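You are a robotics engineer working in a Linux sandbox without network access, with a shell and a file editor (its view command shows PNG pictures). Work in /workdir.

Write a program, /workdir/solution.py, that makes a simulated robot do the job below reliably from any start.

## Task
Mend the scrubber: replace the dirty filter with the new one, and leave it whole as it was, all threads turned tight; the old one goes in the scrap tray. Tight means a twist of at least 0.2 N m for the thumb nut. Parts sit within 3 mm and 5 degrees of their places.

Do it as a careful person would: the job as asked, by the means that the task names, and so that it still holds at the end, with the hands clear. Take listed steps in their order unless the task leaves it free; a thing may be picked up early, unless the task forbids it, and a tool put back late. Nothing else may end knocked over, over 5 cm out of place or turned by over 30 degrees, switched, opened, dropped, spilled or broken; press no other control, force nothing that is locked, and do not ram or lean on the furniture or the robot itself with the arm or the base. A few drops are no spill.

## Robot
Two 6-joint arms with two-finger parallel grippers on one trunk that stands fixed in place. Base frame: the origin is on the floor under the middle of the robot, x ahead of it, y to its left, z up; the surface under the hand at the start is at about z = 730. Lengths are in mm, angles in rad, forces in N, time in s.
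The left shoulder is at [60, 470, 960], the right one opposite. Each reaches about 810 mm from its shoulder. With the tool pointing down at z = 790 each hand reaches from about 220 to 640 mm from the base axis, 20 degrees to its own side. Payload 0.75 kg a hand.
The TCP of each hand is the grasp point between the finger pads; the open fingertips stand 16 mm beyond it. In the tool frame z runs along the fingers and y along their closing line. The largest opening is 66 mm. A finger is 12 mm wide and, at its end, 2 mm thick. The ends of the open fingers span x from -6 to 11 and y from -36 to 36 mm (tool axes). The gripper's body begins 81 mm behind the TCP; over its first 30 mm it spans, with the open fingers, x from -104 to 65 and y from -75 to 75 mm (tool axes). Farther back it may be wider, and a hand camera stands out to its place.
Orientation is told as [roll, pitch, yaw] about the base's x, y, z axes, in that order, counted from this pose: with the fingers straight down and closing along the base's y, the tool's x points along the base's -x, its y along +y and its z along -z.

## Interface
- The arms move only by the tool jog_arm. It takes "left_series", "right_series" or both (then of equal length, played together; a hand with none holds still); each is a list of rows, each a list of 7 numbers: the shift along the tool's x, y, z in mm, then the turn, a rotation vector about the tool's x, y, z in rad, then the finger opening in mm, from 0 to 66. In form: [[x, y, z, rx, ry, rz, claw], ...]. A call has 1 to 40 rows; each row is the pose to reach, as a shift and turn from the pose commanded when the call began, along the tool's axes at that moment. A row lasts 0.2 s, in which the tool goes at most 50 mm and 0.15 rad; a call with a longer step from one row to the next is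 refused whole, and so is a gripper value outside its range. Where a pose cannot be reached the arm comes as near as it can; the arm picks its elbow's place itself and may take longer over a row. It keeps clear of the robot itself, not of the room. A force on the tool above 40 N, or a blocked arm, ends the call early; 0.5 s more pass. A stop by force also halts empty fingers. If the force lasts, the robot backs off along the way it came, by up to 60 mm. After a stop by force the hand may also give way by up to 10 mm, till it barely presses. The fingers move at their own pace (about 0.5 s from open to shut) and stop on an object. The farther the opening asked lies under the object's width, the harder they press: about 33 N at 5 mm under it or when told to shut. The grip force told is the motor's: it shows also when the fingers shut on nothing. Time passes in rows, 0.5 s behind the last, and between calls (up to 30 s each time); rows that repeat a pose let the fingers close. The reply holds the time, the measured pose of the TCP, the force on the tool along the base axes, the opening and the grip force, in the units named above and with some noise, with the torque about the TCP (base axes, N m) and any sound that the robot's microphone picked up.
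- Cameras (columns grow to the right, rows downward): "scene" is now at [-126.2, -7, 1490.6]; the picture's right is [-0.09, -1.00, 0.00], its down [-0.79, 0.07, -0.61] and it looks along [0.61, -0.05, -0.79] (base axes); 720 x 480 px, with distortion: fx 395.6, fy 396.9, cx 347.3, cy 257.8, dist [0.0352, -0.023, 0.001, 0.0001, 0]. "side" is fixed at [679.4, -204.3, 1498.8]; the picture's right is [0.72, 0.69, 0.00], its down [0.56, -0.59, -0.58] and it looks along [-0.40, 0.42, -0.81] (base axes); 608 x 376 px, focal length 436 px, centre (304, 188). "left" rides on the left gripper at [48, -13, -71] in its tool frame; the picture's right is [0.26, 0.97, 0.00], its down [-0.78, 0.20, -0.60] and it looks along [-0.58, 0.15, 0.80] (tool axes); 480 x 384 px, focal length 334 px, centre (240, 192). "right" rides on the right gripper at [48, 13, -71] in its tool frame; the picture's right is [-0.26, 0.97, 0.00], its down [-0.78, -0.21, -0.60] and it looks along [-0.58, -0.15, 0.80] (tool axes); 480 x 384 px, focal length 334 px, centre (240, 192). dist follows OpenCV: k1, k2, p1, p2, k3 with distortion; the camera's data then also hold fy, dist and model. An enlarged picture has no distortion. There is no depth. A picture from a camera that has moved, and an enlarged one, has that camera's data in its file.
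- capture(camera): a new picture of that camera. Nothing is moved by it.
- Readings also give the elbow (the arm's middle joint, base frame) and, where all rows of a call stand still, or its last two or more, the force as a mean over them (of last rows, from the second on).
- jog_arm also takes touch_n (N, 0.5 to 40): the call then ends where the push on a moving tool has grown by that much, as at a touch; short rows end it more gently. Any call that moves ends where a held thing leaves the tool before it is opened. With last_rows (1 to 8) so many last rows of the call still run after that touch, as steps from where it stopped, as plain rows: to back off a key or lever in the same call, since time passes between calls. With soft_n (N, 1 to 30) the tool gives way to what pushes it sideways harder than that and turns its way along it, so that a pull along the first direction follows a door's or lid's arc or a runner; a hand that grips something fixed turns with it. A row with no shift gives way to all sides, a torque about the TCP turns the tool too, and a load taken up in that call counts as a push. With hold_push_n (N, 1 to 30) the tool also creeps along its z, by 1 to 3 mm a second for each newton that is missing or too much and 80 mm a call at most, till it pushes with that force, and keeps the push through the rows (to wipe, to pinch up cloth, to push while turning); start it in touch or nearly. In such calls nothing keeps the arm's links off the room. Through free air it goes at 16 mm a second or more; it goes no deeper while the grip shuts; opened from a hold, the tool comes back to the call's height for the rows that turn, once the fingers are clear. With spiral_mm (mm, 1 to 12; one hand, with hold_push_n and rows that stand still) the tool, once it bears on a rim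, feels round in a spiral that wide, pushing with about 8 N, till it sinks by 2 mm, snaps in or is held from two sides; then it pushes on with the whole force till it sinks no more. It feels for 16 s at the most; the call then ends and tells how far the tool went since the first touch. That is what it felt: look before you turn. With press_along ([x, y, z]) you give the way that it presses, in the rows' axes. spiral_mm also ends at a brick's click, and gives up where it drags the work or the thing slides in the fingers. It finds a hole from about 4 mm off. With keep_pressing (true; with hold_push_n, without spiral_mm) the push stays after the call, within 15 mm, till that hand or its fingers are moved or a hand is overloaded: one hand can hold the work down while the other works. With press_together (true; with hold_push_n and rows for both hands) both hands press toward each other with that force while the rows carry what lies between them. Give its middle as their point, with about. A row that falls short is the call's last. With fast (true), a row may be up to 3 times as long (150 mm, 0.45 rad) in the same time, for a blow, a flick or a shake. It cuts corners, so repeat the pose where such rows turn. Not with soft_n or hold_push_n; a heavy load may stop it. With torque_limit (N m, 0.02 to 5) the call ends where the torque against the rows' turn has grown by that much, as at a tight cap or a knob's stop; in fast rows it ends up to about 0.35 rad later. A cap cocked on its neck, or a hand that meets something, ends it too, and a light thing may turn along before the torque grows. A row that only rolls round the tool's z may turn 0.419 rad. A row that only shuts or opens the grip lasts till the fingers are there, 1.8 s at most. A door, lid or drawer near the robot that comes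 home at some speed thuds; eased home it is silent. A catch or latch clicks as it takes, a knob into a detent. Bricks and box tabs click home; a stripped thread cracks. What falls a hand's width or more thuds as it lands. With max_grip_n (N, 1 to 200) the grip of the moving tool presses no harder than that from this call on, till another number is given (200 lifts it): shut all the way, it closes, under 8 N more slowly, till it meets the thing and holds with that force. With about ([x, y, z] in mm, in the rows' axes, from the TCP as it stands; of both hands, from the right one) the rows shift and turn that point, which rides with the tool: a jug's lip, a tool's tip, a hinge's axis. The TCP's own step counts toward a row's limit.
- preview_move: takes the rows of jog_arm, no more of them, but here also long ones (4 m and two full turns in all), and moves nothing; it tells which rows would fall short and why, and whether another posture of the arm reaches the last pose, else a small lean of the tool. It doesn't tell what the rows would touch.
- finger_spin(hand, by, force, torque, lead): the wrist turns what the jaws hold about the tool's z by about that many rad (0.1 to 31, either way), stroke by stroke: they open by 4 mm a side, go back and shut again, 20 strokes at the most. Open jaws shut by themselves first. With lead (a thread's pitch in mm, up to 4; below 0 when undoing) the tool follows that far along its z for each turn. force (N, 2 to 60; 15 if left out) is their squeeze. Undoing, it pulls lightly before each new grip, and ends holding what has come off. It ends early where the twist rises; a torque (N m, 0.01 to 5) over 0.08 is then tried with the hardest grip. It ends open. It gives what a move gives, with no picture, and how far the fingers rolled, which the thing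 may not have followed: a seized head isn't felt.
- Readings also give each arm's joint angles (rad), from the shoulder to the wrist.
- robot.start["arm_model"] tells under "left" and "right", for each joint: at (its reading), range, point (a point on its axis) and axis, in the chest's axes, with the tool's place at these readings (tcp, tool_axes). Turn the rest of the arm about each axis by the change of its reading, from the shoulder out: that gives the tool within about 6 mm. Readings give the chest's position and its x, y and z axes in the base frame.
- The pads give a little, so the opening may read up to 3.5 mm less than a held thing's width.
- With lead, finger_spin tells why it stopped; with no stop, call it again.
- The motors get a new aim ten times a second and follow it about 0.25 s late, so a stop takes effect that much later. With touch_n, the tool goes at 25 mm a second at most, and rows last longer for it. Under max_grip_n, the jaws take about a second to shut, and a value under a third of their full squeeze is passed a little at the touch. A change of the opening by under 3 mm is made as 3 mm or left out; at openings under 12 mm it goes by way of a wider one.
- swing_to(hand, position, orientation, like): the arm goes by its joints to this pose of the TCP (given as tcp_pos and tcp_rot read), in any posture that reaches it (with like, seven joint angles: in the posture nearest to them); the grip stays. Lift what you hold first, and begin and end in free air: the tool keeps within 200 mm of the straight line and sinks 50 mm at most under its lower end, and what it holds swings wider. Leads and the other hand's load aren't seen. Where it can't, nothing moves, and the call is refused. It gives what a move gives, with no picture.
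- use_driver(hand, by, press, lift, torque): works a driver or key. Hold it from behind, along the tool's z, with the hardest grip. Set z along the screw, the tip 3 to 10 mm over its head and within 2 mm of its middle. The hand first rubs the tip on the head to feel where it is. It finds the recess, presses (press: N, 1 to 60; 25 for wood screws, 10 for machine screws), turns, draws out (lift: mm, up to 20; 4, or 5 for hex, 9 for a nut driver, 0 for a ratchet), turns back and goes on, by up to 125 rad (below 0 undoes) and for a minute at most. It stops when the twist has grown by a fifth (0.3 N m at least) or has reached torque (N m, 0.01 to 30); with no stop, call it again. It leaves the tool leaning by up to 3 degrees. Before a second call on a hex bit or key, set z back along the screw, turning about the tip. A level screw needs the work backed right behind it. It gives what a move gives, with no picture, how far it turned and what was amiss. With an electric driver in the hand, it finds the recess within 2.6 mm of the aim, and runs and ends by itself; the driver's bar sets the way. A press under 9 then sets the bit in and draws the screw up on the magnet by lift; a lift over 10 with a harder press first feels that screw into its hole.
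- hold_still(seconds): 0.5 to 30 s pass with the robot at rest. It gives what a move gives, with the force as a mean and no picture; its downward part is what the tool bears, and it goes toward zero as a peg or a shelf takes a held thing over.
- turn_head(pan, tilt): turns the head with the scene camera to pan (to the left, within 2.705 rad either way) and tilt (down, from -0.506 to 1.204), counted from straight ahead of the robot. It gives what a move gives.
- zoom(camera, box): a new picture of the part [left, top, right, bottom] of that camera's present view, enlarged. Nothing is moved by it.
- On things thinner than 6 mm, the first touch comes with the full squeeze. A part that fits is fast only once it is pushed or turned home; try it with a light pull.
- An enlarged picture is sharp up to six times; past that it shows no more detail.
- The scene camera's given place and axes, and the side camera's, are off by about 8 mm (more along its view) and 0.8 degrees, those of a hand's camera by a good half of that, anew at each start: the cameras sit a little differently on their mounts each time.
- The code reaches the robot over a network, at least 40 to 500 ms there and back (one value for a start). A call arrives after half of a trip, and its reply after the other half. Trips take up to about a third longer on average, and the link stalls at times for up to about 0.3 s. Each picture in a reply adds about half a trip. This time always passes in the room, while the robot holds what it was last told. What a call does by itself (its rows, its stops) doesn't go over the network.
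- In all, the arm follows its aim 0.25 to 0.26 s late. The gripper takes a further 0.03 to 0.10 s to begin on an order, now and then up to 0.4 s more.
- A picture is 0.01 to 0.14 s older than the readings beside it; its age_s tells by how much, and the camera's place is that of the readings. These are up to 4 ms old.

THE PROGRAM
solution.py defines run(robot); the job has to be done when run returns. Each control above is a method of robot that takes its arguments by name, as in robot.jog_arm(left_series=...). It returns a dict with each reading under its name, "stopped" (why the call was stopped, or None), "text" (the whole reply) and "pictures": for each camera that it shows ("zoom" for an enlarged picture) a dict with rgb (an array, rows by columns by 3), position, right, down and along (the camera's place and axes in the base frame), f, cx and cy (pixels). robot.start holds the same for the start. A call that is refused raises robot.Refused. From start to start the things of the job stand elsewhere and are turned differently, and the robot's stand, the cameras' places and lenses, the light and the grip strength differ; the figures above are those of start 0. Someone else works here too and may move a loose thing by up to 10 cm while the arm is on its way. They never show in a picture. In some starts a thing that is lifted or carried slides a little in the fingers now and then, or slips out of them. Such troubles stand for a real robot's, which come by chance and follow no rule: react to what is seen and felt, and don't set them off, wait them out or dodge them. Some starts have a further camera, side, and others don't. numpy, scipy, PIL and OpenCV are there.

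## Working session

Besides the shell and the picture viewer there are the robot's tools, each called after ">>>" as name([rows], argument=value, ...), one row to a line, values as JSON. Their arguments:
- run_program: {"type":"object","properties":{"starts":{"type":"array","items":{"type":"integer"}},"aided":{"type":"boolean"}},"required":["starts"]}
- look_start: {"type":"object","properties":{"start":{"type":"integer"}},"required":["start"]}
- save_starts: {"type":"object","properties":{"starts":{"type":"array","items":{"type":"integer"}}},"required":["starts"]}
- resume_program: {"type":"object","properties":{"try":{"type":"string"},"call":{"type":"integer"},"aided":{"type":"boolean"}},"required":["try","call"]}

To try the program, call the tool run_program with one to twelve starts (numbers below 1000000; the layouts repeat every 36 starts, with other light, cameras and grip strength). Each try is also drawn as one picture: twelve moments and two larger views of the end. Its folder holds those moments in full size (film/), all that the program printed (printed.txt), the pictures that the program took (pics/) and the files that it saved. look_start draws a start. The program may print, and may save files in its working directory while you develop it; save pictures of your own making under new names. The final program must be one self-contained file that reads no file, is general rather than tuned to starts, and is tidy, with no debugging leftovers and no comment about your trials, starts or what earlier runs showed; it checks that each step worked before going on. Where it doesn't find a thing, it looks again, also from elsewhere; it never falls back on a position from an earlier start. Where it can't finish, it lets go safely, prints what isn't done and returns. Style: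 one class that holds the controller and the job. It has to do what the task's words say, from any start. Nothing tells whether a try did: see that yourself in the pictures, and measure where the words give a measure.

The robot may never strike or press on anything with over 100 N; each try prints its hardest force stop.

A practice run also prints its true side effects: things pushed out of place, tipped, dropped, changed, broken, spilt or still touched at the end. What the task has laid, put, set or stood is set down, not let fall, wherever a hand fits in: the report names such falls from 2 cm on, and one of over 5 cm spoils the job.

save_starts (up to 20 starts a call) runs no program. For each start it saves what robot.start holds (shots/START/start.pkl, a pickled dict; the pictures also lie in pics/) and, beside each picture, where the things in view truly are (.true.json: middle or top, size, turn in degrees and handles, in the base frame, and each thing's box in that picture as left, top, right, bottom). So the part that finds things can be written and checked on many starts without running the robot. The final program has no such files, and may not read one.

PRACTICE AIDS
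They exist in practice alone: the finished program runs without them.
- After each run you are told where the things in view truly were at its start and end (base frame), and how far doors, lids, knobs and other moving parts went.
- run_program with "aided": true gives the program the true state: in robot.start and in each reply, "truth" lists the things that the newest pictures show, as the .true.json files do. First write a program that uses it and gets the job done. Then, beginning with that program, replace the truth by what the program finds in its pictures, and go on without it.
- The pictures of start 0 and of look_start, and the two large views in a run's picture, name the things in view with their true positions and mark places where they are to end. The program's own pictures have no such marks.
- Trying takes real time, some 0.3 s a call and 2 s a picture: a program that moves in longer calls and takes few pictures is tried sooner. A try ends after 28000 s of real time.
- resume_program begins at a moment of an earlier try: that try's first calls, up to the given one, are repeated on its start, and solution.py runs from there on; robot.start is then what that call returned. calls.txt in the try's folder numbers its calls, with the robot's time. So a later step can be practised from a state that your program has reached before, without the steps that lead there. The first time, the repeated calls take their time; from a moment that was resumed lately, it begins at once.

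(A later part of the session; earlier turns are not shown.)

```bash
cd /workdir/dev; cat ctl.py
```

```text
JOINTS = [0, 1, 3, 4, 5, 6]
PLAY = np.array([2.5, 20, 5, 2.5, 4, 3]) * 1e-3
DEAD = np.array([0.6, 1.5, 2.0, 1.5, 1.5, 2.5]) * 1e-3
SHOULDER = np.eye(6)[1]
BEND = 0.36
TIP, WIDE = 16.3, 66.0


def finger_corners(gap, side, back):
    """The four corners of a finger's cross section, so far behind its tip (tool frame)."""
    inner, outer = gap / 2 + 0.092 * back, gap / 2 + 2.2 + 0.42 * back
    return np.array([(x, side * y, TIP - back) for x in (-1.64 - 0.343 * back, 8.08 + 0.206 * back) for y in (inner, outer)])


def hand_points(gap):
    """Points on the fingers and on the underside of the gripper's body (tool frame)."""
    body = grid(84, 75, 12).reshape(-1, 3) + (-20, 0, -81)
    body[body[:, 0] < -50, 2] -= 14
    return np.vstack([body] + [finger_corners(gap, side, back) for side in (-1, 1) for back in range(0, 81, 8)])


def finger_edges(gap):
    """The fingers' outline as their camera sees it, with the background on the left of each tangent."""
    rows = []
    for side in (-1, 1):
        tip = finger_corners(gap, side, 0)
        for a, b, n in ((finger_corners(gap, side, 32)[0], tip[0], 20), (tip[0], tip[2], 10), (tip[3], finger_corners(gap, side, 16)[3], 16)):
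            rows += [[*(a + (b - a) * t), *(side * (b - a) / np.linalg.norm(b - a))] for t in np.linspace(0.12, 0.9, n)]
    return np.array(rows)


def camera_mount(picture, told, gap):
    """How a hand's camera truly sits on its mount, found from the outline of the black fingers."""
    edges = finger_edges(gap)
    grey = np.sqrt(picture['rgb'].astype(np.float32).max(2))
    dark = dict(picture, rgb=np.repeat(np.clip(grey, 0, 10.5)[..., None] * 24, 3, 2))
    rng, best, spread = np.random.default_rng(0), np.zeros((1, 3)), np.array([4.5, 3.5, 5.0])
    for blur in (10, 7, 5, 3.5, 2.5, 1.5):
        soft = cv2.GaussianBlur(dark['rgb'][..., 0], (0, 0), blur / 1.5)
        offsets = best[rng.integers(len(best), size=2500)] + rng.normal(size=(2500, 3)) * (spread if blur == 10 else blur / 5)
        points = (edges[:, :3] - told[:3, 3] - offsets[:, None]) @ told[:3, :3]
        uv = pixels(picture, points)
        along = pixels(picture, points + 0.1 * edges[:, 3:] @ told[:3, :3]) - uv
        normal = along[..., ::-1] * (1, -1) / np.linalg.norm(along, axis=2, keepdims=True) * blur
        a, b = (cv2.remap(soft, (uv + k * normal).astype(np.float32), None, cv2.INTER_LINEAR, borderMode=cv2.BORDER_REPLICATE) for k in (-1, 1))
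        best = offsets[np.argsort(-(b - a).mean(1))[:40]]
    guess = inv(frame(told[:3, :3], told[:3, 3] + best[0]))
    return inv(refine(dark, guess, edges, guess, np.repeat([5, 0.006], 3), (4, 3, 2, 2)).pose)


class Job:
    """Controls the robot and mends the scrubber.

    A step that goes wrong raises InterruptedError and is taken up again; RuntimeError gives the job up.
    """

    def __init__(self, robot):
        self.robot, self.reply = robot, robot.start
        self.things = catalogue()
        self.scrubber, self.tray, self.old, self.new, self.cartridge, self.fan, *self.nuts = self.things
        self.layers = [self.old, self.cartridge, self.fan]
        self.nuts[0].stud, self.nuts[1].stud = -STUD, STUD
        # The state: for each arm the errors of six joints and of its camera's mount, then the scrubber's x, y, z and yaw.
        arm_doubts = [0.02, 0.04, 0.06, 0.06, 0.06, 0.08, 0.4, 0.4, 0.4, 0.005, 0.005, 0.005]
        self.state = np.r_[np.zeros(26), TABLE + 9, 0]
        self.doubt = np.diag(np.r_[arm_doubts, arm_doubts, 12, 12, 3, 0.03] ** 2)
        self.arms = self.left, self.right = self.arm_from_model('left', 1, 0), self.arm_from_model('right', -1, 12)
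        self.scene, self.camera_shifts, self.stud_shift = None, {}, 0j

    # The arms

    def arm_from_model(self, hand, side, index):
        model, chest = self.reply['arm_model'][hand], np.array(self.reply['chest position'])
        axes, at = np.array(model['axis'])[JOINTS], np.array(model['at'])[JOINTS]
        points = np.array(model['point'])[JOINTS] + chest
        upper, fore = points[2] - points[1], points[4] - points[2]
        told = np.array([[0.256 * side, -0.776, -0.577], [0.967, 0.2055 * side, 0.153 * side], [0, -0.597, 0.803]])
        told = frame(Rotation.from_matrix(told).as_matrix(), (48, -12.8 * side, -71))
        return SimpleNamespace(
            hand=hand, side=side, index=index, at=at, q=at.copy(), aim=at.copy(), gap=WIDE, points=points,
            limits=np.array(model['range'])[JOINTS], axes=axes / np.linalg.norm(axes, axis=1)[:, None],
            home=frame(Rotation.from_matrix(np.array(model['tool_axes']).T).as_matrix(), model['tcp'] + chest),
            straight=at[2] - np.arccos(upper @ fore / np.linalg.norm(upper) / np.linalg.norm(fore)),
            load=None, held=None, opening=WIDE, sighted=at.copy(), told_mount=told,
            mount=camera_mount(self.reply['pictures'][hand], told, self.reply[hand + '_finger_gap']))

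    def call(self, name, **arguments):
        reply = getattr(self.robot, name)(**arguments)
        if 'left_tcp_pos' in reply:
            self.reply = reply
            for arm in self.arms:
                turned = Rotation.from_euler('xyz', self.read(arm, 'tcp_rot')).as_matrix()
                arm.q = self.joints_for(arm, frame(turned, self.read(arm, 'tcp_pos')) @ hanging(0),
                                        np.array(self.read(arm, 'joint angles'))[JOINTS], 0.001)
        return reply

    def read(self, arm, name):
        return self.reply[f'{arm.hand}_{name}']

    def joints_for(self, arm, read, angles, doubt):
        """Joint angles made finer by the tool's pose that was read with them."""
        pose, slope = self.forward(arm, angles)
        weight = np.repeat([1 / 0.2, 1 / 0.001], 3)
        slope = slope * weight[:, None]
        return angles + np.linalg.solve(slope.T @ slope + np.eye(6) / doubt ** 2, slope.T @ (misfit(read, pose) * weight))

    def forward(self, arm, q):
        """The tool's pose at these joint angles, and its slope with each of them."""
        chain, lines = np.eye(4), []
        for point, axis, rotation in zip(arm.points, arm.axes, turn(arm.axes * (q - arm.at)[:, None])):
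            lines.append((apply(chain, point), chain[:3, :3] @ axis))
            chain = chain @ frame(rotation, point - rotation @ point)
        pose = chain @ arm.home
        points, axes = np.array(lines).transpose(1, 0, 2)
        return pose, np.c_[np.cross(axes, pose[:3, 3] - points), axes].T

    def bias(self, arm):
        return self.state[arm.index:arm.index + 6]

    def tool(self, arm, q=None):
        """Where the tool truly is at these joint readings."""
        return self.forward(arm, (arm.q if q is None else q) + self.bias(arm))[0]

    def deviation(self, arm, goal, q):
        """The way from the fingertips at these joint readings to those of the goal, and their slope with each joint."""
        pose, slope = self.forward(arm, q + self.bias(arm))
        slope[:3] += np.cross(slope[3:].T, TIP * pose[:3, 2]).T
        return misfit(goal @ shift(z=TIP), pose @ shift(z=TIP)), slope

    def inverse(self, arm, goal, q):
        """Joint readings near q for the goal; the elbow stays bent, and where the arm is too short the tool leans outward."""
        weight = np.repeat([1.0, 20.0], 3)
        low, high = arm.limits[:, 0] + 0.045, arm.limits[:, 1] - 0.045
        low[2], low[5], high[5] = arm.straight + BEND - self.bias(arm)[2] / 2, -9, 9
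        q = np.clip(q, low, high)
        for _ in range(40):
            off, slope = self.deviation(arm, goal, q)
            step = lsq_linear(np.r_[slope * weight[:, None], 0.3 * np.eye(6)], np.r_[off * weight, np.zeros(6)],
                              (np.maximum(low - q, -0.3), np.minimum(high - q, 0.3)), 'bvls').x
            q = q + step
            if abs(step).max() < 2e-5:
                break
        return q

    def posture(self, arm, goal):
        """Joint readings for a goal anywhere over the table."""
        way = goal[:2, 3] - arm.points[0, :2]
        first = arm.home[:2, 3] - arm.points[0, :2]
        swing = np.arctan2(way[1], way[0]) - np.arctan2(first[1], first[0])
        q = arm.at + np.r_[swing * arm.axes[0, 2], 0, 0, 0, 0, (yaw_of(goal) - yaw_of(arm.home) - swing) * arm.axes[5, 2]]
        q[5] = wrapped(q[5])
        q = self.inverse(arm, goal, q)
        q[5] = np.clip(wrapped(q[5]), *(arm.limits[5] * 0.98))
        return q

    def play_rows(self, arm, aims, **options):
        """Sends aims (poses from the present command), split where they are too far apart for a row."""
        poses = [np.eye(4)]
        for aim in aims:
            start, way = poses[-1], misfit(aim, poses[-1])
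            longest = 0.14 if way[:5] @ way[:5] > 1e-12 else 0.41
            count = int(max(np.linalg.norm(way[:3]) / 45, np.linalg.norm(way[3:]) / longest)) + 1
            poses += [nudged(start, way * (i + 1) / count) for i in range(count)]
        for i in range(0, len(poses) - 1, 40):
            part = [inv(poses[i]) @ pose for pose in poses[i + 1:i + 41]]
            rows = np.round([[*p[:3, 3], *turn_of(p[:3, :3]), arm.gap] for p in part], 4).tolist()
            stopped = self.call('jog_arm', **{arm.hand + '_series': rows}, **options)['stopped']
            if stopped:
                arm.aim = arm.q + SHOULDER * PLAY / 2
            if arm.load and self.read(arm, 'finger_gap') < arm.load.width - 9:
                thing = self.release(arm)
                thing.lost = True
                raise InterruptedError(f'the {thing.name} slipped out of the hand')
            if stopped and 'touch_n' not in options:
                raise InterruptedError(f'the {arm.hand} hand was stopped')
            if stopped:
                return False
        return True

    def drive(self, arm, path, pressing=False, **options):
        """Runs through joint readings; each joint is led by the play of its friction so that it keeps to them."""
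        before, mark, lead, aims = arm.q, arm.q, arm.aim - arm.q, []
        origin = inv(self.forward(arm, arm.aim)[0])
        for q in path:
            moved = abs(q - mark) > DEAD
            lead, mark = np.where(moved, np.sign(q - mark) * PLAY, lead), np.where(moved, q, mark)
            aims.append(origin @ self.forward(arm, q + lead)[0])
        if not self.play_rows(arm, aims + aims[-1:], **options):
            return False
        arm.aim = path[-1] + lead
        if not pressing:
            slid = np.sign(lead) * (arm.q - before) > 0.003
            arm.aim = arm.q + np.clip(np.where(slid, lead, arm.aim - arm.q), -PLAY, PLAY)
        return True

    def move(self, arm, *goals, pace=22.0, **options):
        """Takes the tool along straight lines through the goals, at so many mm a row."""
        path = [arm.q]
        for goal in goals:
            first, last = path[-1], self.posture(arm, goal)
            start, end = self.tool(arm, first)[:3, 3], self.tool(arm, last)[:3, 3]
            count = int(max(np.linalg.norm(end - start) / pace, abs(last - first).max() / 0.12)) + 1
            for t in np.arange(1, count + 1) / count:
                q = first + t * (last - first)
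                path.append(self.inverse(arm, frame(self.tool(arm, q)[:3, :3], start + t * (end - start)), q))
            path.append(last)
        return self.drive(arm, path[1:-1], **options)

    def bear(self, arm, share):
        """Leads the shoulder downward by this share of its play (over 1, the hand presses), and eases the other joints."""
        aim = arm.q + np.where(SHOULDER, share * PLAY, np.clip(arm.aim - arm.q, -PLAY, PLAY))
        if abs(aim - arm.aim).max() > 0.004:
            self.play_rows(arm, [inv(self.forward(arm, arm.aim)[0]) @ self.forward(arm, aim)[0]])
            arm.aim = aim

    def downward(self, arm, q):
        """The turn of the shoulder that lowers the tool by a mm."""
        return SHOULDER / -self.forward(arm, q)[1][2, 1]

    def lift(self, arm, z, up=1):
        """Raises the tool to at least about this height by the shoulder alone, or lets it sink to there."""
        for _ in range(3 if up > 0 else 6):
            if up * (way := z - self.tool(arm)[2, 3]) > 2:
                self.drive(arm, [arm.q - self.downward(arm, arm.q) * way * share for share in (0.5, 1)])

    def lower(self, arm, goal):
        """Goes down toward a goal that may lie a little beyond a touch: the soft arm then presses with a few newtons."""
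        self.move(arm, goal, pace=3, pressing=True, touch_n=25)

    def dab(self, arm, goal, depth, yaw):
        """Presses down through the goal by the shoulder alone, which keeps best to its way."""
        q = self.posture(arm, goal)
        down = self.downward(arm, q)
        self.settle(arm, self.tool(arm, q - 8 * down), 2, 3, 0.03, 0.02)
        self.bear(arm, 0.3)
        above = max((q - arm.q)[1] / down[1], 0)
        self.settle(arm, self.tool(arm, q - above * down), 0.45, 6, yaw, 0.025)
        self.drive(arm, [arm.q + down * way for way in np.linspace(1, above + depth, 8)], pressing=True)

    def travel(self, arm, goal):
        """Goes to the goal over the top of all that stands on the way."""
        tool, (x, y, z) = self.tool(arm), self.state[24:27]
        if np.linalg.norm(goal[:2, 3] - tool[:2, 3]) < 40 and abs(self.posture(arm, goal)[5] - arm.q[5]) < 0.3:
            return self.move(arm, goal, pace=14)
        passes = np.linalg.norm(np.linspace(tool[:2, 3], goal[:2, 3]) - (x, y), axis=1).min() < 130
        safe = z + (138 if passes else 80)
        up, over = ([shift(z=safe - pose[2, 3]) @ pose] if pose[2, 3] < safe - 4 else [] for pose in (tool, goal))
        return self.move(arm, *up, *over, goal)

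    def rest(self, arm):
        """Takes the hand aside, out of the way of the other hand and of the cameras."""
        goal = hanging(0, arm.points[0] + (240, -110 * arm.side, 0))
        goal[2, 3] = TABLE + 270
        if np.linalg.norm(goal[:3, 3] - self.tool(arm)[:3, 3]) > 50:
            self.travel(arm, goal)

    def shortfall(self, arm, goal):
        """By about how many mm the goal is out of the arm's reach."""
        off = misfit(goal, self.tool(arm, self.posture(arm, goal)))
        return max(np.linalg.norm(off[:3]) + 250 * np.linalg.norm(off[3:]) - 4, 0)

    def settle(self, arm, goal, across=0.8, height=1.5, yaw=0.008, lean=0.025):
        """Brings the tool to the goal, at the last without the elbow; tells whether it got there.

        Every move scatters, and the more so the straighter the arm is.
        """
        q = self.posture(arm, goal)
        goal, bend, gain, pushed = self.tool(arm, q), q[2] - arm.straight, 0.85, 0.0
        across, height = max(across, 0.5 / bend), max(height, 1.25 / bend)
        for tries in range(12):
            if tries > 4:
                across, height = 1.1 * across, 1.1 * height
            off, slope = self.deviation(arm, goal, arm.q)
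            before, lift = arm.q, abs(off[2]) > height
            if np.linalg.norm(off[:3]) > 18 or np.hypot(*off[3:5]) > lean or abs(off[5]) > 0.1:
                self.move(arm, goal, pace=8)
            elif np.hypot(*off[:2]) > across or lift or abs(off[5]) > yaw:
                weight = np.array([3, 3, 3 * lift, 60, 60, 200])
                slope = slope * weight[:, None] * [1, lift, 0, 1, 1, 1]
                step = gain * np.linalg.solve(slope.T @ slope + np.eye(6) * 400, slope.T @ (off * weight))
                self.drive(arm, [arm.q + step / 2, arm.q + step])
                gain = max(0.85 * gain, 0.5)
            else:
                return True
            pushed = pushed - off[2] if off[2] < -height and arm.q[1] < before[1] + 0.003 else 0
            if pushed > 25:
                arm.aim = arm.aim + 0.7 * pushed * self.downward(arm, arm.q)
                self.bear(arm, 0)
                break
        return False

    def grip(self, arm, gap, force=200):
        arm.gap = gap
        self.play_rows(arm, [np.eye(4)], max_grip_n=force)
        return self.read(arm, 'finger_gap')

    def release(self, arm):
        """Notes that the hand's load is loose from now on, where the hand had it."""
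        thing, arm.load = arm.load, None
        thing.pose = self.tool(arm) @ arm.held
        return thing

    def roll(self, arm, to):
        """Turns the last joint alone to this reading."""
        by = to - arm.q[5]
        count = int(abs(by) / 0.4) + 1
        self.play_rows(arm, [level(-by * (i + 1) / count) for i in range(count)])
        arm.aim[5] = arm.q[5]
```

```bash
cd /workdir/dev; cat eye.py
```

```text
    # The eyes

    def mount(self, arm, state=None):
        return nudged(arm.mount, (self.state if state is None else state)[arm.index + 6:arm.index + 12])

    def eye(self, arm, q, state):
        return self.forward(arm, q + state[arm.index:arm.index + 6])[0] @ self.mount(arm, state)

    def masked(self, picture, *clouds):
        """A copy of the picture without the parts that these clouds of points (camera's frame) cover."""
        mask = np.zeros(picture['rgb'].shape[:2], np.uint8)
        for cloud in clouds:
            cv2.fillConvexPoly(mask, cv2.convexHull(pixels(picture, cloud).astype(np.int32)), 1)
        mask = cv2.dilate(mask, np.ones((7, 7), np.uint8)) > 0
        return {**picture, 'mask': mask | picture.get('mask', False), 'field': None}

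    def snap(self, arm):
        """A picture of a hand's camera, with the joint readings at it and the fingers masked."""
        picture = dict(self.call('capture', camera=arm.hand)['pictures'][arm.hand])
        picture['q'] = self.joints_for(arm, camera_of(picture) @ inv(arm.told_mount), arm.q, 0.002)
        picture['eye'] = self.eye(arm, picture['q'], self.state)
        fingers = [np.vstack([finger_corners(self.read(arm, 'finger_gap'), side, back) for back in (0, 60)]) for side in (-1, 1)]
        return self.masked(picture, *(apply(inv(arm.mount), finger) for finger in fingers))

    def past_load(self, arm, picture):
        return self.masked(picture, apply(inv(self.mount(arm)) @ arm.held, skin(arm.load))) if arm.load else picture

    def overview(self, camera, plane, half_sides):
        """An enlarged picture of a level area, from the scene camera or the side camera."""
        whole = self.scene if camera == 'scene' else self.robot.start['pictures'][camera]
        corners = np.array([(x * half_sides[0], y * half_sides[1], z) for x in (-1, 1) for y in (-1, 1) for z in (0, 60)])
        uv = np.clip(pixels(whole, apply(inv(camera_of(whole)) @ plane, corners)), 0, whole['rgb'].shape[1::-1])
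        box = [int(edge) for edge in (*uv.min(0), *uv.max(0))]
        picture = dict(self.call('zoom', camera=camera, box=box)['pictures']['zoom'])
        picture['eye'] = shift(*self.camera_shifts.get(camera, ())) @ camera_of(picture)
        return picture

    def view(self, arm, pose, height, swing=0.0):
        """Brings a hand's camera to look at a place, from the side of the arm's shoulder but for the swing."""
        self.rest(self.right if arm is self.left else self.left)
        if not arm.load:
            arm.gap = WIDE
        way = pose[:2, 3] - arm.points[0, :2]
        yaw, back = np.arctan2(way[1], way[0]) + swing, max(30, np.linalg.norm(way) - 560)
        self.travel(arm, hanging(yaw, (*pose[:2, 3] - back * np.array([np.cos(yaw), np.sin(yaw)]), self.state[26] + height)))

    def shape_of(self, thing):
        if thing is not self.scrubber:
            return thing.shape
        solids, marks, z = list(thing.shape['solids']), thing.shape['marks'], self.stack_top([])
        for layer in self.layers:
            solids += [(*solid[:4], solid[4] + z, solid[5] + z) for solid in layer.shape['solids']]
            marks, z = [(*layer.window, layer.height + z)], z + layer.height
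        for nut in self.nuts:
            if nut.stud:
                solids += [(nut.stud, *solid[1:4], solid[4] + z + nut.rise, solid[5] + z + nut.rise) for solid in nut.shape['solids']]
                marks = marks + [(nut.stud, *mark[1:4], mark[4] + z + nut.rise) for mark in nut.shape['marks']]
        solids += [(*disc(3, x), z, STUD_TOP - 1) for x in (-STUD, STUD) if x not in [nut.stud for nut in self.nuts]]
        return dict(solids=solids, marks=marks)

    def stack_top(self, layers):
        return self.scrubber.shape['solids'][-1][5] + sum(layer.height for layer in layers)

    def on_stack(self, x=0.0, z=0.0):
        return self.scrubber.pose @ shift(x, 0, self.stack_top(self.layers) + z)

    def note_scrubber(self, state):
        self.state, self.scrubber.pose = state, level(state[27], state[24:27])

    def sight(self, arm, picture=None):
        """Finds the scrubber as it should be, and learns its place and the arm's errors; tells whether it was there."""
        picture = self.past_load(arm, picture or self.snap(arm))
        drift, stretched = np.zeros(len(self.state)), abs(arm.q - arm.sighted)[1:3].max()
        drift[arm.index:arm.index + 6], drift[24:] = 0.0006 + 0.01 * stretched * np.array([0, 1, 1, 0, 0.5, 0]), (0.5, 0.5, 0, 0.005)
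        arm.sighted = arm.q
        self.doubt += np.diag(drift ** 2)

        def expected(state):
            return inv(self.eye(arm, picture['q'], state)) @ level(state[27], state[24:27])

        def slopes(state):
            pose = expected(state)
            return np.array([misfit(expected(state + 1e-4 * unit), pose) for unit in np.eye(len(state))]).T / 1e-4

        guess, slope = expected(self.state), slopes(self.state)
        axes = np.kron(np.eye(2), guess[:3, :3])
        spread = np.sqrt(np.diag(axes.T @ slope @ self.doubt @ slope.T @ axes)) + np.repeat([1.5, 0.008], 3)
        if spread[:2].max() > 15 and self.fan in self.layers:
            guess[:3, 3] = coloured_spots(picture, guess, (130, 130), self.scrubber, 1)[0][1][:3, 3]
            spread = np.minimum(spread, (8, 8, 14, 1, 1, 1))
        fit = locate(picture, guess, self.shape_of(self.scrubber), spread, self.scrubber.share + 0.15)
        noise = 4 * inv(fit.firmness + np.eye(6) * 1e-3) + np.diag(np.repeat([0.3, 0.003], 3) ** 2)
        state = self.state
        for _ in range(3):
            slope = slopes(state)
            error, weight = misfit(fit.pose, expected(state)) + slope @ (state - self.state), inv(slope @ self.doubt @ slope.T + noise)
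            gain = self.doubt @ slope.T @ weight
            state = self.state + gain @ error
        self.surprise = error @ weight @ error
        if fit.share < self.scrubber.share or self.surprise > 50:
            return False
        if fit.share < 0.6 and spread[3:].max() < 0.03:
            share, pose = self.stance(arm, picture)
            if share > fit.share + 0.08 and not self.seated(pose):
                return False
        self.doubt -= gain @ slope @ self.doubt
        self.note_scrubber(state)
        return True

    def stance(self, arm, picture):
        """How well the scrubber is seen and its pose, which may be off its seat."""
        fit = locate(self.past_load(arm, picture), inv(picture['eye']) @ self.scrubber.pose, self.shape_of(self.scrubber),
                     (5, 5, 5, 0.06, 0.05, 0.08), 0.72)
        return fit.share, picture['eye'] @ fit.pose

    def seated(self, pose):
        return tilt_of(pose) < 0.04 and pose[2, 3] < self.state[26] + 4

    def sight_again(self):
        """Looks at the scrubber from other sides, ready to find it shifted or off its seat; tells whether it is as it should be."""
        arm = self.left
        for swing in (0, 1.2, -1.2) * 2:
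            self.view(arm, self.scrubber.pose, 150, swing)
            picture = self.snap(arm)
            share, pose = self.stance(arm, picture)
            if share > 0.55 and not self.seated(pose):
                self.reseat(pose)
            elif self.sight(arm, picture):
                return True
            else:
                self.doubt[24:, 24:] += np.diag([3, 3, 0, 0.03]) ** 2
        return False

    def look(self, arm, thing, spread):
        """Finds a loose thing near its noted pose with a hand's camera; tells whether it was there."""
        picture = self.snap(arm)
        if thing is self.tray and self.old.pose is not None:
            picture = self.masked(picture, apply(inv(picture['eye']) @ self.old.pose, skin(self.old)))
        guess, spread = inv(picture['eye']) @ thing.pose, (*spread[:5], 0.001 if thing.round else spread[5])
        fit = locate(picture, guess, thing.shape, spread, thing.share + 0.1)
        thing.lost = (fit.share < thing.share or np.square(misfit(inv(guess) @ fit.pose, np.eye(4)) / spread)[:5].sum() > 22
                      or thing is not self.tray and not has_colour(picture, fit.pose, thing))
        if not thing.lost:
            pose = picture['eye'] @ fit.pose
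            thing.pose = level(yaw_of(pose), pose[:3, 3]) if tilt_of(pose) < 0.04 else pose
            if thing.round and abs(pose[2, 3] - self.state[26]) < 5 and not self.in_tray(pose, 0):
                thing.pose = at_height(thing, thing.pose, picture['eye'], (pose[2, 3] + 2 * self.state[26]) / 3)
        return not thing.lost

    def check_hold(self, arm, picture=None, depth_doubt=3):
        """Measures how the hand holds its load; tells whether the load could be made out."""
        picture, thing = picture or self.snap(arm), arm.load
        for slack in (1, 3):
            spread = np.array((2, 1, depth_doubt, 0.02, 0.06, 0.001) if thing.round else (4, 1.2, depth_doubt, 0.03, 0.06, 0.03))
            fit = locate(picture, inv(self.mount(arm)) @ arm.held, thing.shape, spread * (slack, 1, slack, 1, slack, 1))
            if fit.share > thing.share:
                arm.held = self.mount(arm) @ fit.pose
                return True
        self.grip(arm, 0)
        return False

    def nut_rise(self, nut):
        """How far the nut on its stud is seen to stand over the fan, or None."""
        picture = self.snap(self.left)
        if not self.sight(self.left, picture):
            share, pose = self.stance(self.left, picture)
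            self.expect(share > 0.3 and self.seated(pose), 'the scrubber has shifted')
        seat = inv(picture['eye']) @ self.on_stack(nut.stud)
        fit = locate(picture, seat @ shift(z=nut.rise), nut.shape, (0.8, 0.8, 2.5, 0.01, 0.01, 0.001))
        return (inv(seat) @ fit.pose)[2, 3] if fit.share > nut.share else None

    def spots(self, picture, thing, plane, half_sides):
        """Poses on a level area where the picture seems to show the thing, the likeliest first."""
        eye, found = picture['eye'], []
        for other in self.things:
            if other not in (thing, self.tray) and other.pose is not None and not other.lost and thing is not self.scrubber:
                for *rim, low, top in self.shape_of(other)['solids']:
                    cloud = apply(other.pose, np.vstack([ring(*rim, z, 8.0)[:, :3] for z in (low, top)]))
                    if cloud[:, 2].max() > plane[2, 3] + 6:
                        picture = self.masked(picture, apply(inv(eye), cloud))
        for score, pose in coloured_spots(picture, inv(eye) @ plane, half_sides, thing):
            if score > 0.12:
                fit = locate(picture, pose, self.shape_of(thing), (4, 4, 1, 0.005, 0.005, 0.001 if thing.round else 0.08))
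                found.append(SimpleNamespace(pose=level(yaw_of(eye @ fit.pose), (eye @ fit.pose)[:3, 3]), merit=score * fit.share))
        for spot in found:
            if thing.pose is not None and np.cos(yaw_of(spot.pose) - yaw_of(thing.pose)) < 0:
                spot.pose = spot.pose @ level(np.pi)
        return sorted(found, key=lambda spot: -spot.merit)

    def find_scrubber(self):
        """Finds the scrubber on the table, and learns the errors of both arms by it."""
        area, doubt = (shift(430, 40, self.state[26]), (250, 400)), self.doubt.copy()
        for camera, pan in (('scene', 0.05), ('side', 0.05), ('scene', 0.45), ('scene', -0.35)):
            if camera not in self.robot.start['pictures']:
                continue
            self.call('turn_head', pan=pan, tilt=0.95)
            self.scene = self.call('capture', camera='scene')['pictures']['scene']
            for spot in self.spots(self.overview(camera, *area), self.scrubber, *area):
                if spot.merit < 0.13:
                    continue
                self.doubt = doubt.copy()
                self.note_scrubber(np.r_[np.zeros(24), spot.pose[:2, 3], area[0][2, 3], wrapped(yaw_of(spot.pose) + np.pi / 2, np.pi) - np.pi / 2])
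                if self.survey(self.left, (1.8, 190), (0.3, 150), (-1.3, 140)) >= 2:
                    if self.survey(self.right, (0.4, 200), (-0.3, 170)) < 2:
                        self.survey(self.right, (1.0, 170), (0, 220))
                    return
                self.rest(self.left)
        raise RuntimeError('the scrubber was not found')

    def tune_cameras(self):
        """Learns by the scrubber how far off the fixed cameras are."""
        for camera, picture in self.overviews():
            for spot in self.spots(picture, self.scrubber, *self.board())[:1]:
                if np.linalg.norm(off := (self.scrubber.pose - spot.pose)[:3, 3]) < 45:
                    self.camera_shifts[camera] = off

    def survey(self, arm, *views):
        """Sights the scrubber from several sides and heights; tells how often it was seen."""
        seen = 0
        for swing, height in views:
            self.view(arm, self.scrubber.pose, height, swing)
            seen += self.sight(arm)
        return seen

    def board(self):
        """The middle and the half sides of the part of the board that lies before the leaflet."""
        return self.scrubber.pose @ shift(y=-65), (240, 210)

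    def glance(self, *things):
        """Notes where the scene camera now sees these things; those that it does not see keep their places."""
        picture = self.overview('scene', *self.board())
        for thing in things:
            spots = self.spots(picture, thing, *self.board())
            if spots and spots[0].merit > 0.17:
                thing.pose, thing.lost = spots[0].pose, False

    def overviews(self):
        """The fixed cameras and their pictures of the board, with the hands out of the way."""
        for arm in self.arms:
            self.rest(arm)
        for camera in ('scene', 'side'):
            if camera in self.robot.start['pictures']:
                yield camera, self.overview(camera, *self.board())

    def outlooks(self, last):
        """Pictures of the board: from the fixed cameras, then from the hands round the last known place and all over."""
        yield from [picture for _, picture in self.overviews()]
        views = [(last, swing) for swing in (0, 1.5, -1.5) if last is not None]
        for x, y in ((-130, -170), (0, -170), (130, -170), (130, -70), (130, 40), (0, 60), (-130, 40), (-130, -70), (0, -70)):
            views += [(self.scrubber.pose @ shift(x, y), swing) for swing in (0, 1.5)]
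        for place, swing in views:
            self.view(self.nearest_arm(place), place, 220, swing)
            yield self.snap(self.nearest_arm(place))

    def nearest_arm(self, pose):
        left, right = (np.linalg.norm(pose[:2, 3] - arm.points[0, :2]) for arm in self.arms)
        return self.left if left < max(right, 620) else self.right

    def search_stack(self, thing):
        """Looks for a lost thing on the studs and on top of the stack; tells whether it was there."""
        arm, tips = self.left, STUD_TOP - self.stack_top(self.layers)
        self.view(arm, self.scrubber.pose, 160)
        if thing.round:
            poses = [self.on_stack(x, THREAD) for x in (-STUD, STUD) if x not in [nut.stud for nut in self.nuts]]
            poses += [spot.pose for spot in self.spots(self.snap(arm), thing, self.on_stack(), (50, 32))[:2]]
        else:
            poses = [self.on_stack(z=z) for z in (0, tips)]
        for spread in (NEAR, ASKEW):
            for pose in poses:
                thing.pose = pose
                if self.confirm(arm, thing, spread, 160):
                    x, y, z = (inv(self.on_stack()) @ thing.pose)[:3, 3]
                    if z < -6:
                        thing.lost = True
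                        continue
                    if thing.round and np.hypot(abs(x) - STUD, y) < 7 and z < THREAD + 3 and tilt_of(thing.pose) < 0.15:
                        thing.pose, thing.stud, thing.rise = None, int(np.sign(x)) * STUD, THREAD if z > THREAD - 1.5 else max(z - 1, 0)
                    elif not thing.round and np.hypot(x, y) < 4 and z < 4:
                        thing.pose = None
                        self.layers.append(thing)
                    return True
        return False

    def confirm(self, arm, thing, spread, height):
        """Whether a thing is seen near its noted pose from two sides."""
        self.view(arm, thing.pose, height)
        if self.look(arm, thing, spread):
            self.view(arm, thing.pose, height, 1.0)
            self.look(arm, thing, NEAR)
        return not thing.lost

    def search(self, thing):
        """Finds a thing that is not where it was noted."""
        last = thing.pose
        if last is not None and last[2, 3] > self.state[26] + 20 and np.linalg.norm(last[:2, 3] - self.state[24:26]) < 90:
            if self.search_stack(thing):
                return
        for picture in self.outlooks(last):
            for spot in self.spots(picture, thing, *self.board())[:2]:
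                for spread in (FAR, ASKEW):
                    thing.pose = spot.pose
                    if self.confirm(self.nearest_arm(spot.pose), thing, spread, 110):
                        return
        raise RuntimeError(f'the {thing.name} was not found')
```

```bash
cd /workdir/dev; sed -n 1,280p job.py
```

```text
    # Room for the hands

    def room(self, points, skip):
        """How far these points keep from the robot, the leaflet, what is beside the board and all things but one."""
        local = apply(inv(self.scrubber.pose), points)
        x, y, z = local.T
        gaps = [np.maximum(points[:, 0] - 183, points[:, 2] - 866), 0.8 * (148 + 0.72 * z - y),
                np.maximum(285 - abs(x), z - 77), np.maximum(beyond(local, *BRACKETS), z - 8)]
        for thing in self.things:
            if thing is not skip and thing.pose is not None and not thing.lost:
                local = apply(inv(thing.pose), points)
                for *rim, _, top in self.shape_of(thing)['solids']:
                    aside = abs(beyond(local, *rim) + 1.5) - 1.5 if thing is self.tray else beyond(local, *rim)
                    gaps.append(np.maximum(aside, 2.5 * (local[:, 2] - top)))
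        return np.min(gaps)

    def opening(self, thing):
        return min(thing.width + 15, WIDE)

    def hold_for(self, thing, lean=0.0, along=0.0):
        """The tool's pose, in the thing's frame, that grips it."""
        tips = shift(along, 0, thing.height - thing.depth) @ hanging(0) @ frame(turn([0, lean, 0]))
        return tips @ shift(0 if thing.round else -3, 0, -TIP)

    def plan_grasp(self, thing):
        """Chooses the arm, the lean and the hold for a loose thing, and turns its noted pose to face that hand.

        The scrubber's own layers keep their way round where they can.
        """
        turns = [level(yaw) for yaw in np.arange(0, 6.2, np.pi / 4 if thing.round else np.pi)]
        hand, plans = hand_points(self.opening(thing)), []
        for lean in (0, 0.15, -0.15, 0.3, -0.3, 0.45, 0.6):
            for arm in self.arms:
                poses = [thing.pose @ turned for turned in turns]
                if thing not in (self.fan, self.cartridge):
                    poses.sort(key=lambda pose: abs(self.posture(arm, pose @ self.hold_for(thing, lean))[5]))
                for pose in poses:
                    for along in (CENTRED,) if thing.round else (0, -14, 14):
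                        hold = self.hold_for(thing, lean, along)
                        cost = self.shortfall(arm, pose @ hold) + 3 * max(4 - self.room(apply(pose @ hold, hand), thing), 0)
                        if cost == 0:
                            thing.pose = pose
                            return arm, lean, hold
                        plans.append((cost + 10 * abs(lean), pose, (arm, lean, hold)))
        _, thing.pose, plan = min(plans, key=lambda entry: entry[0])
        return plan

    def free_place(self, arm, blocked):
        """A free place on the board for the hand's load, as near to its wish as can be, that the left hand reaches."""
        thing, points = arm.load, grid(180, 195, 7.5).reshape(-1, 3)
        hand, places = apply(inv(arm.held), hand_points(self.opening(thing))), []
        for point in sorted(points[points[:, 1] < 60], key=lambda point: np.linalg.norm(point[:2] - thing.wish)):
            for yaw in (0.5, 1, 0, -0.5):
                place = self.scrubber.pose @ level(yaw * np.pi, point)
                body = apply(place, skin(thing))
                if (np.linalg.norm(place[:2, 3] - self.left.points[0, :2]) > 580 or body[:, 0].min() < 212
                        or apply(inv(self.scrubber.pose), body)[:, 1].min() < -215
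                        or any(np.linalg.norm((place - other)[:2, 3]) < 60 for other in blocked)
                        or self.in_tray(place, -20)):
                    continue
                cost = 3 * max(16 - self.room(body, thing), 0)
                if cost < 30:
                    cost += 3 * max(10 - self.room(apply(place, hand), thing), 0)
                if cost < 30:
                    places.append((cost + self.shortfall(arm, place @ inv(arm.held)), place))
                    if places[-1][0] == 0:
                        return place
        if not places:
            raise RuntimeError(f'there is no room for the {thing.name}')
        return min(places, key=lambda entry: entry[0])[1]

    def in_tray(self, pose, margin):
        return self.tray.pose is not None and beyond((inv(self.tray.pose) @ pose)[:3, 3], *self.tray.face) < -margin

    # Taking and leaving

    def expect(self, done, otherwise):
        if not done:
            raise InterruptedError(otherwise)

    def open_for(self, arm, thing):
        arm.gap = arm.opening = self.opening(thing)

    def close_on(self, arm, thing, pose):
        """Grips the thing that stands at this pose and takes it as the hand's load."""
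        self.expect(abs(self.grip(arm, 0) + 1 - thing.width) < 4, f'the fingers did not close on the {thing.name}')
        arm.load, arm.held, thing.pose = thing, inv(self.tool(arm)) @ pose, None

    def load_pose(self, arm):
        return self.tool(arm) @ arm.held

    def pick(self, thing):
        """Takes a loose thing with the hand that suits it best."""
        arm, lean, hold = self.plan_grasp(thing)
        self.rest(self.right if arm is self.left else self.left)
        self.open_for(arm, thing)
        self.travel(arm, shift(z=65) @ thing.pose @ shift(x=60 * lean - 30) @ hold)
        self.expect(self.look(arm, thing, FAR), f'the {thing.name} is no longer where it was')
        self.settle(arm, shift(z=26) @ thing.pose @ hold, 2, 4, 0.03)
        self.expect(self.look(arm, thing, NEAR), f'the {thing.name} is no longer where it was')
        self.settle(arm, shift(z=22) @ thing.pose @ hold, 2, 6, 0.03)
        self.move(arm, shift(z=1) @ thing.pose @ hold, pace=4, touch_n=25)
        self.expect(self.settle(arm, thing.pose @ hold, 1 if thing.round else 1.6, 2.2, 0.03, 0.03),
                    f'the fingers did not come round the {thing.name}')
        self.close_on(arm, thing, thing.pose)
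        self.move(arm, shift(z=15) @ self.tool(arm), pace=5)
        self.check_hold(arm)
        return arm

    def set_down(self, arm, place):
        """Lowers the load onto a place and lets go; tells whether the way down was free."""
        goal = place @ inv(arm.held)
        self.travel(arm, shift(z=34) @ goal)
        self.check_hold(arm)
        goal = place @ inv(arm.held)
        self.settle(arm, shift(z=30) @ goal, 3, 6, 0.04)
        for depth in (6, 12):
            self.lower(arm, shift(z=-depth) @ goal)
            if (self.load_pose(arm) - place)[2, 3] < depth / 2:
                self.let_go(arm)
                return True
        self.move(arm, shift(z=50) @ goal, pace=8)
        return False

    def let_go(self, arm):
        self.bear(arm, 0.5)
        self.open_for(arm, self.release(arm))
        self.grip(arm, arm.gap)
        self.move(arm, shift(z=34) @ self.tool(arm), pace=7)

    def set_aside(self, arm):
        """Sets the load down on a free place of the board."""
        thing, blocked = arm.load, []
        for _ in range(4):
            self.glance(self.tray, *[self.new] * (self.new is not thing and self.new not in self.layers))
            place = self.free_place(arm, blocked)
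            if self.set_down(arm, place):
                self.expect(self.look(arm, thing, NEAR), f'the {thing.name} is not where it was set down')
                return
            blocked.append(place)
        raise RuntimeError(f'the {thing.name} could not be set down')

    def scrap(self, arm):
        """Lays the load in the middle of the scrap tray."""
        thing = arm.load
        self.glance(self.tray)
        if self.tray.lost or self.tray.pose is None:
            self.search(self.tray)
        places = [self.tray.pose @ level(yaw, (0, 0, 4)) for yaw in (0, np.pi)]
        place = min(places, key=lambda place: self.shortfall(arm, place @ inv(arm.held)) + abs(self.posture(arm, place @ inv(arm.held))[5]))
        if not self.set_down(arm, place):
            self.tray.lost = True
            raise InterruptedError('something is in the way in the scrap tray')
        self.expect(self.look(arm, thing, NEAR), f'the {thing.name} is not where it was set down')
        if not self.look(arm, self.tray, FAR):
            self.search(self.tray)
        self.expect(self.in_tray(thing.pose, 25) and tilt_of(thing.pose) < 0.1, f'the {thing.name} does not lie in the scrap tray')

    # The layers

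    def reseat(self, pose):
        """Lifts the scrubber, which has ridden up on its brackets, by its base and sets it back, one corner first."""
        arm, hold = self.left, hanging(0, (-22, 0, 22 + TIP))
        self.open_for(arm, self.fan)
        self.travel(arm, pose @ shift(z=100) @ hold)
        self.settle(arm, pose @ shift(z=70) @ hold, 1.5, 4)
        self.move(arm, pose @ shift(z=2) @ hold, pace=5, touch_n=25)
        self.settle(arm, pose @ hold, 1.5, 3)
        if abs(self.grip(arm, 0) + 1 - self.fan.width) < 4:
            hold[:3, 3] = (inv(pose) @ self.tool(arm))[:3, 3] * (1, 0, 1)

            def tipped(gap, z):
                return self.scrubber.pose @ frame(turn([0.095, -0.07, 0]), (gap, gap, z + 7.5)) @ hold

            self.lift(arm, self.tool(arm)[2, 3] + 14)
            self.settle(arm, tipped(4, 12), 1.2, 3)
            self.dab(arm, tipped(4, 0), 4, 0.008)
            self.move(arm, tipped(-4, -4), pace=1.5, pressing=True)
        self.bear(arm, 0.3)
        self.grip(arm, arm.opening)
        self.move(arm, shift(z=100) @ self.tool(arm), pace=6)

    def take_off(self, part):
        """Draws the top layer off the studs."""
        arm, hold = self.left, self.hold_for(part)
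        self.rest(self.right)
        self.open_for(arm, part)
        tips = STUD_TOP - self.stack_top(self.layers)
        self.travel(arm, self.on_stack(z=tips + 36 - part.height) @ hold)
        self.sight(arm)
        self.settle(arm, self.on_stack(z=20 - part.height) @ hold, 1.5, 4, 0.02)
        if not self.sight(arm):
            self.expect(not self.sight_again(), 'the scrubber has shifted')
            raise RuntimeError('the scrubber does not look as it should')
        self.settle(arm, self.on_stack(z=-part.height) @ hold, 1.0, 2)
        self.close_on(arm, part, self.on_stack(z=-part.height))
        self.layers.pop()
        self.check_hold(arm)
        self.draw_off(arm)
        self.check_hold(arm)
        return arm

    def height_on_studs(self, arm):
        return (inv(self.on_stack()) @ self.load_pose(arm))[2, 3]

    def draw_off(self, arm):
        """Lifts the layer in the hand along the studs until it is over their tips."""
        for _ in range(10):
            height = self.height_on_studs(arm)
            if height > STUD_TOP - self.stack_top(self.layers) + 6:
                return
            self.move(arm, self.on_stack(z=height + 14) @ inv(arm.held), pace=3)
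        raise InterruptedError(f'the {arm.load.name} does not come off the studs')

    def sits_well(self, arm):
        """Whether the left hand holds its load straight and deep enough to fit it."""
        thing = arm.load
        off = self.hold_for(thing) @ arm.held
        return arm is self.left and tilt_of(off) < 0.1 and thing.depth + off[2, 3] > 2.5 and (not thing.round or abs(off[0, 3]) < 4)

    def put_on(self, arm):
        """Finds the studs with the layer in the hand, slides it down them and leaves it on the stack."""
        part, tips = arm.load, STUD_TOP - self.stack_top(self.layers)

        def goal(z, aside=0j):
            return self.on_stack(z=z) @ shift(aside.real, aside.imag) @ inv(arm.held)

        self.travel(arm, goal(tips + 22))
        for aside in self.stud_shift + DABS:
            self.expect(self.check_hold(arm) and self.sits_well(arm), f'the {part.name} has slid in the fingers')
            self.dab(arm, goal(tips, aside), 12, 0.006)
            if self.height_on_studs(arm) < tips - 4:
                break
            self.lift(arm, goal(tips + 8)[2, 3])
        else:
            self.set_aside(arm)
            self.sight_again()
            raise InterruptedError(f'the {part.name} did not find the studs')
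        entered = inv(self.on_stack()) @ self.load_pose(arm)
        aside = entered[0, 3] + 1j * entered[1, 3]
        for _ in range(6):
            if self.height_on_studs(arm) > 1.5:
                self.lower(arm, goal(max(self.height_on_studs(arm) - 22, -8), aside))
        self.check_hold(arm)
        if self.height_on_studs(arm) > 3:
            self.draw_off(arm)
            raise InterruptedError(f'the {part.name} sticks on the studs')
        self.stud_shift = (self.stud_shift + aside) / 3
        self.let_go(arm)
        self.layers.append(part)
        if not (self.sight(arm) or self.sight_again()):
            self.layers.pop().lost = True
            raise InterruptedError(f'the {part.name} does not sit on the stack')
        part.pose = None

    # The nuts

    def over_nut(self, x, rise, reading, along=0.0):
        """The left tool's pose that grips a nut on a stud while the last joint has this reading."""
        pose = self.on_stack(x, rise) @ self.hold_for(self.nuts[0])
        return pose @ level(self.posture(self.left, pose)[5] - reading) @ shift(x=-along)

    def reach_nut(self, nut, reading):
        """Brings the open left hand over a nut that is on its stud."""
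        arm = self.left
        self.rest(self.right)
        self.open_for(arm, nut)
        self.travel(arm, self.over_nut(nut.stud, nut.rise + 32, reading))
        self.sight(arm)
        self.settle(arm, self.over_nut(nut.stud, nut.rise + 14, reading), 2, 4)
        if not self.sight(arm):
            self.expect(not self.sight_again(), 'the scrubber has shifted')
            raise RuntimeError('the scrubber does not look as it should')
        if self.nut_rise(nut) is None:
            nut.pose, nut.stud, nut.lost = self.on_stack(nut.stud), None, True
            raise InterruptedError(f'the {nut.name} is not on its stud')

    def grip_nut(self, nut, force, along):
        """Comes down round the nut and grips it above the fan, so far from the pads' edge that it can't be squeezed out."""
        arm = self.left
```

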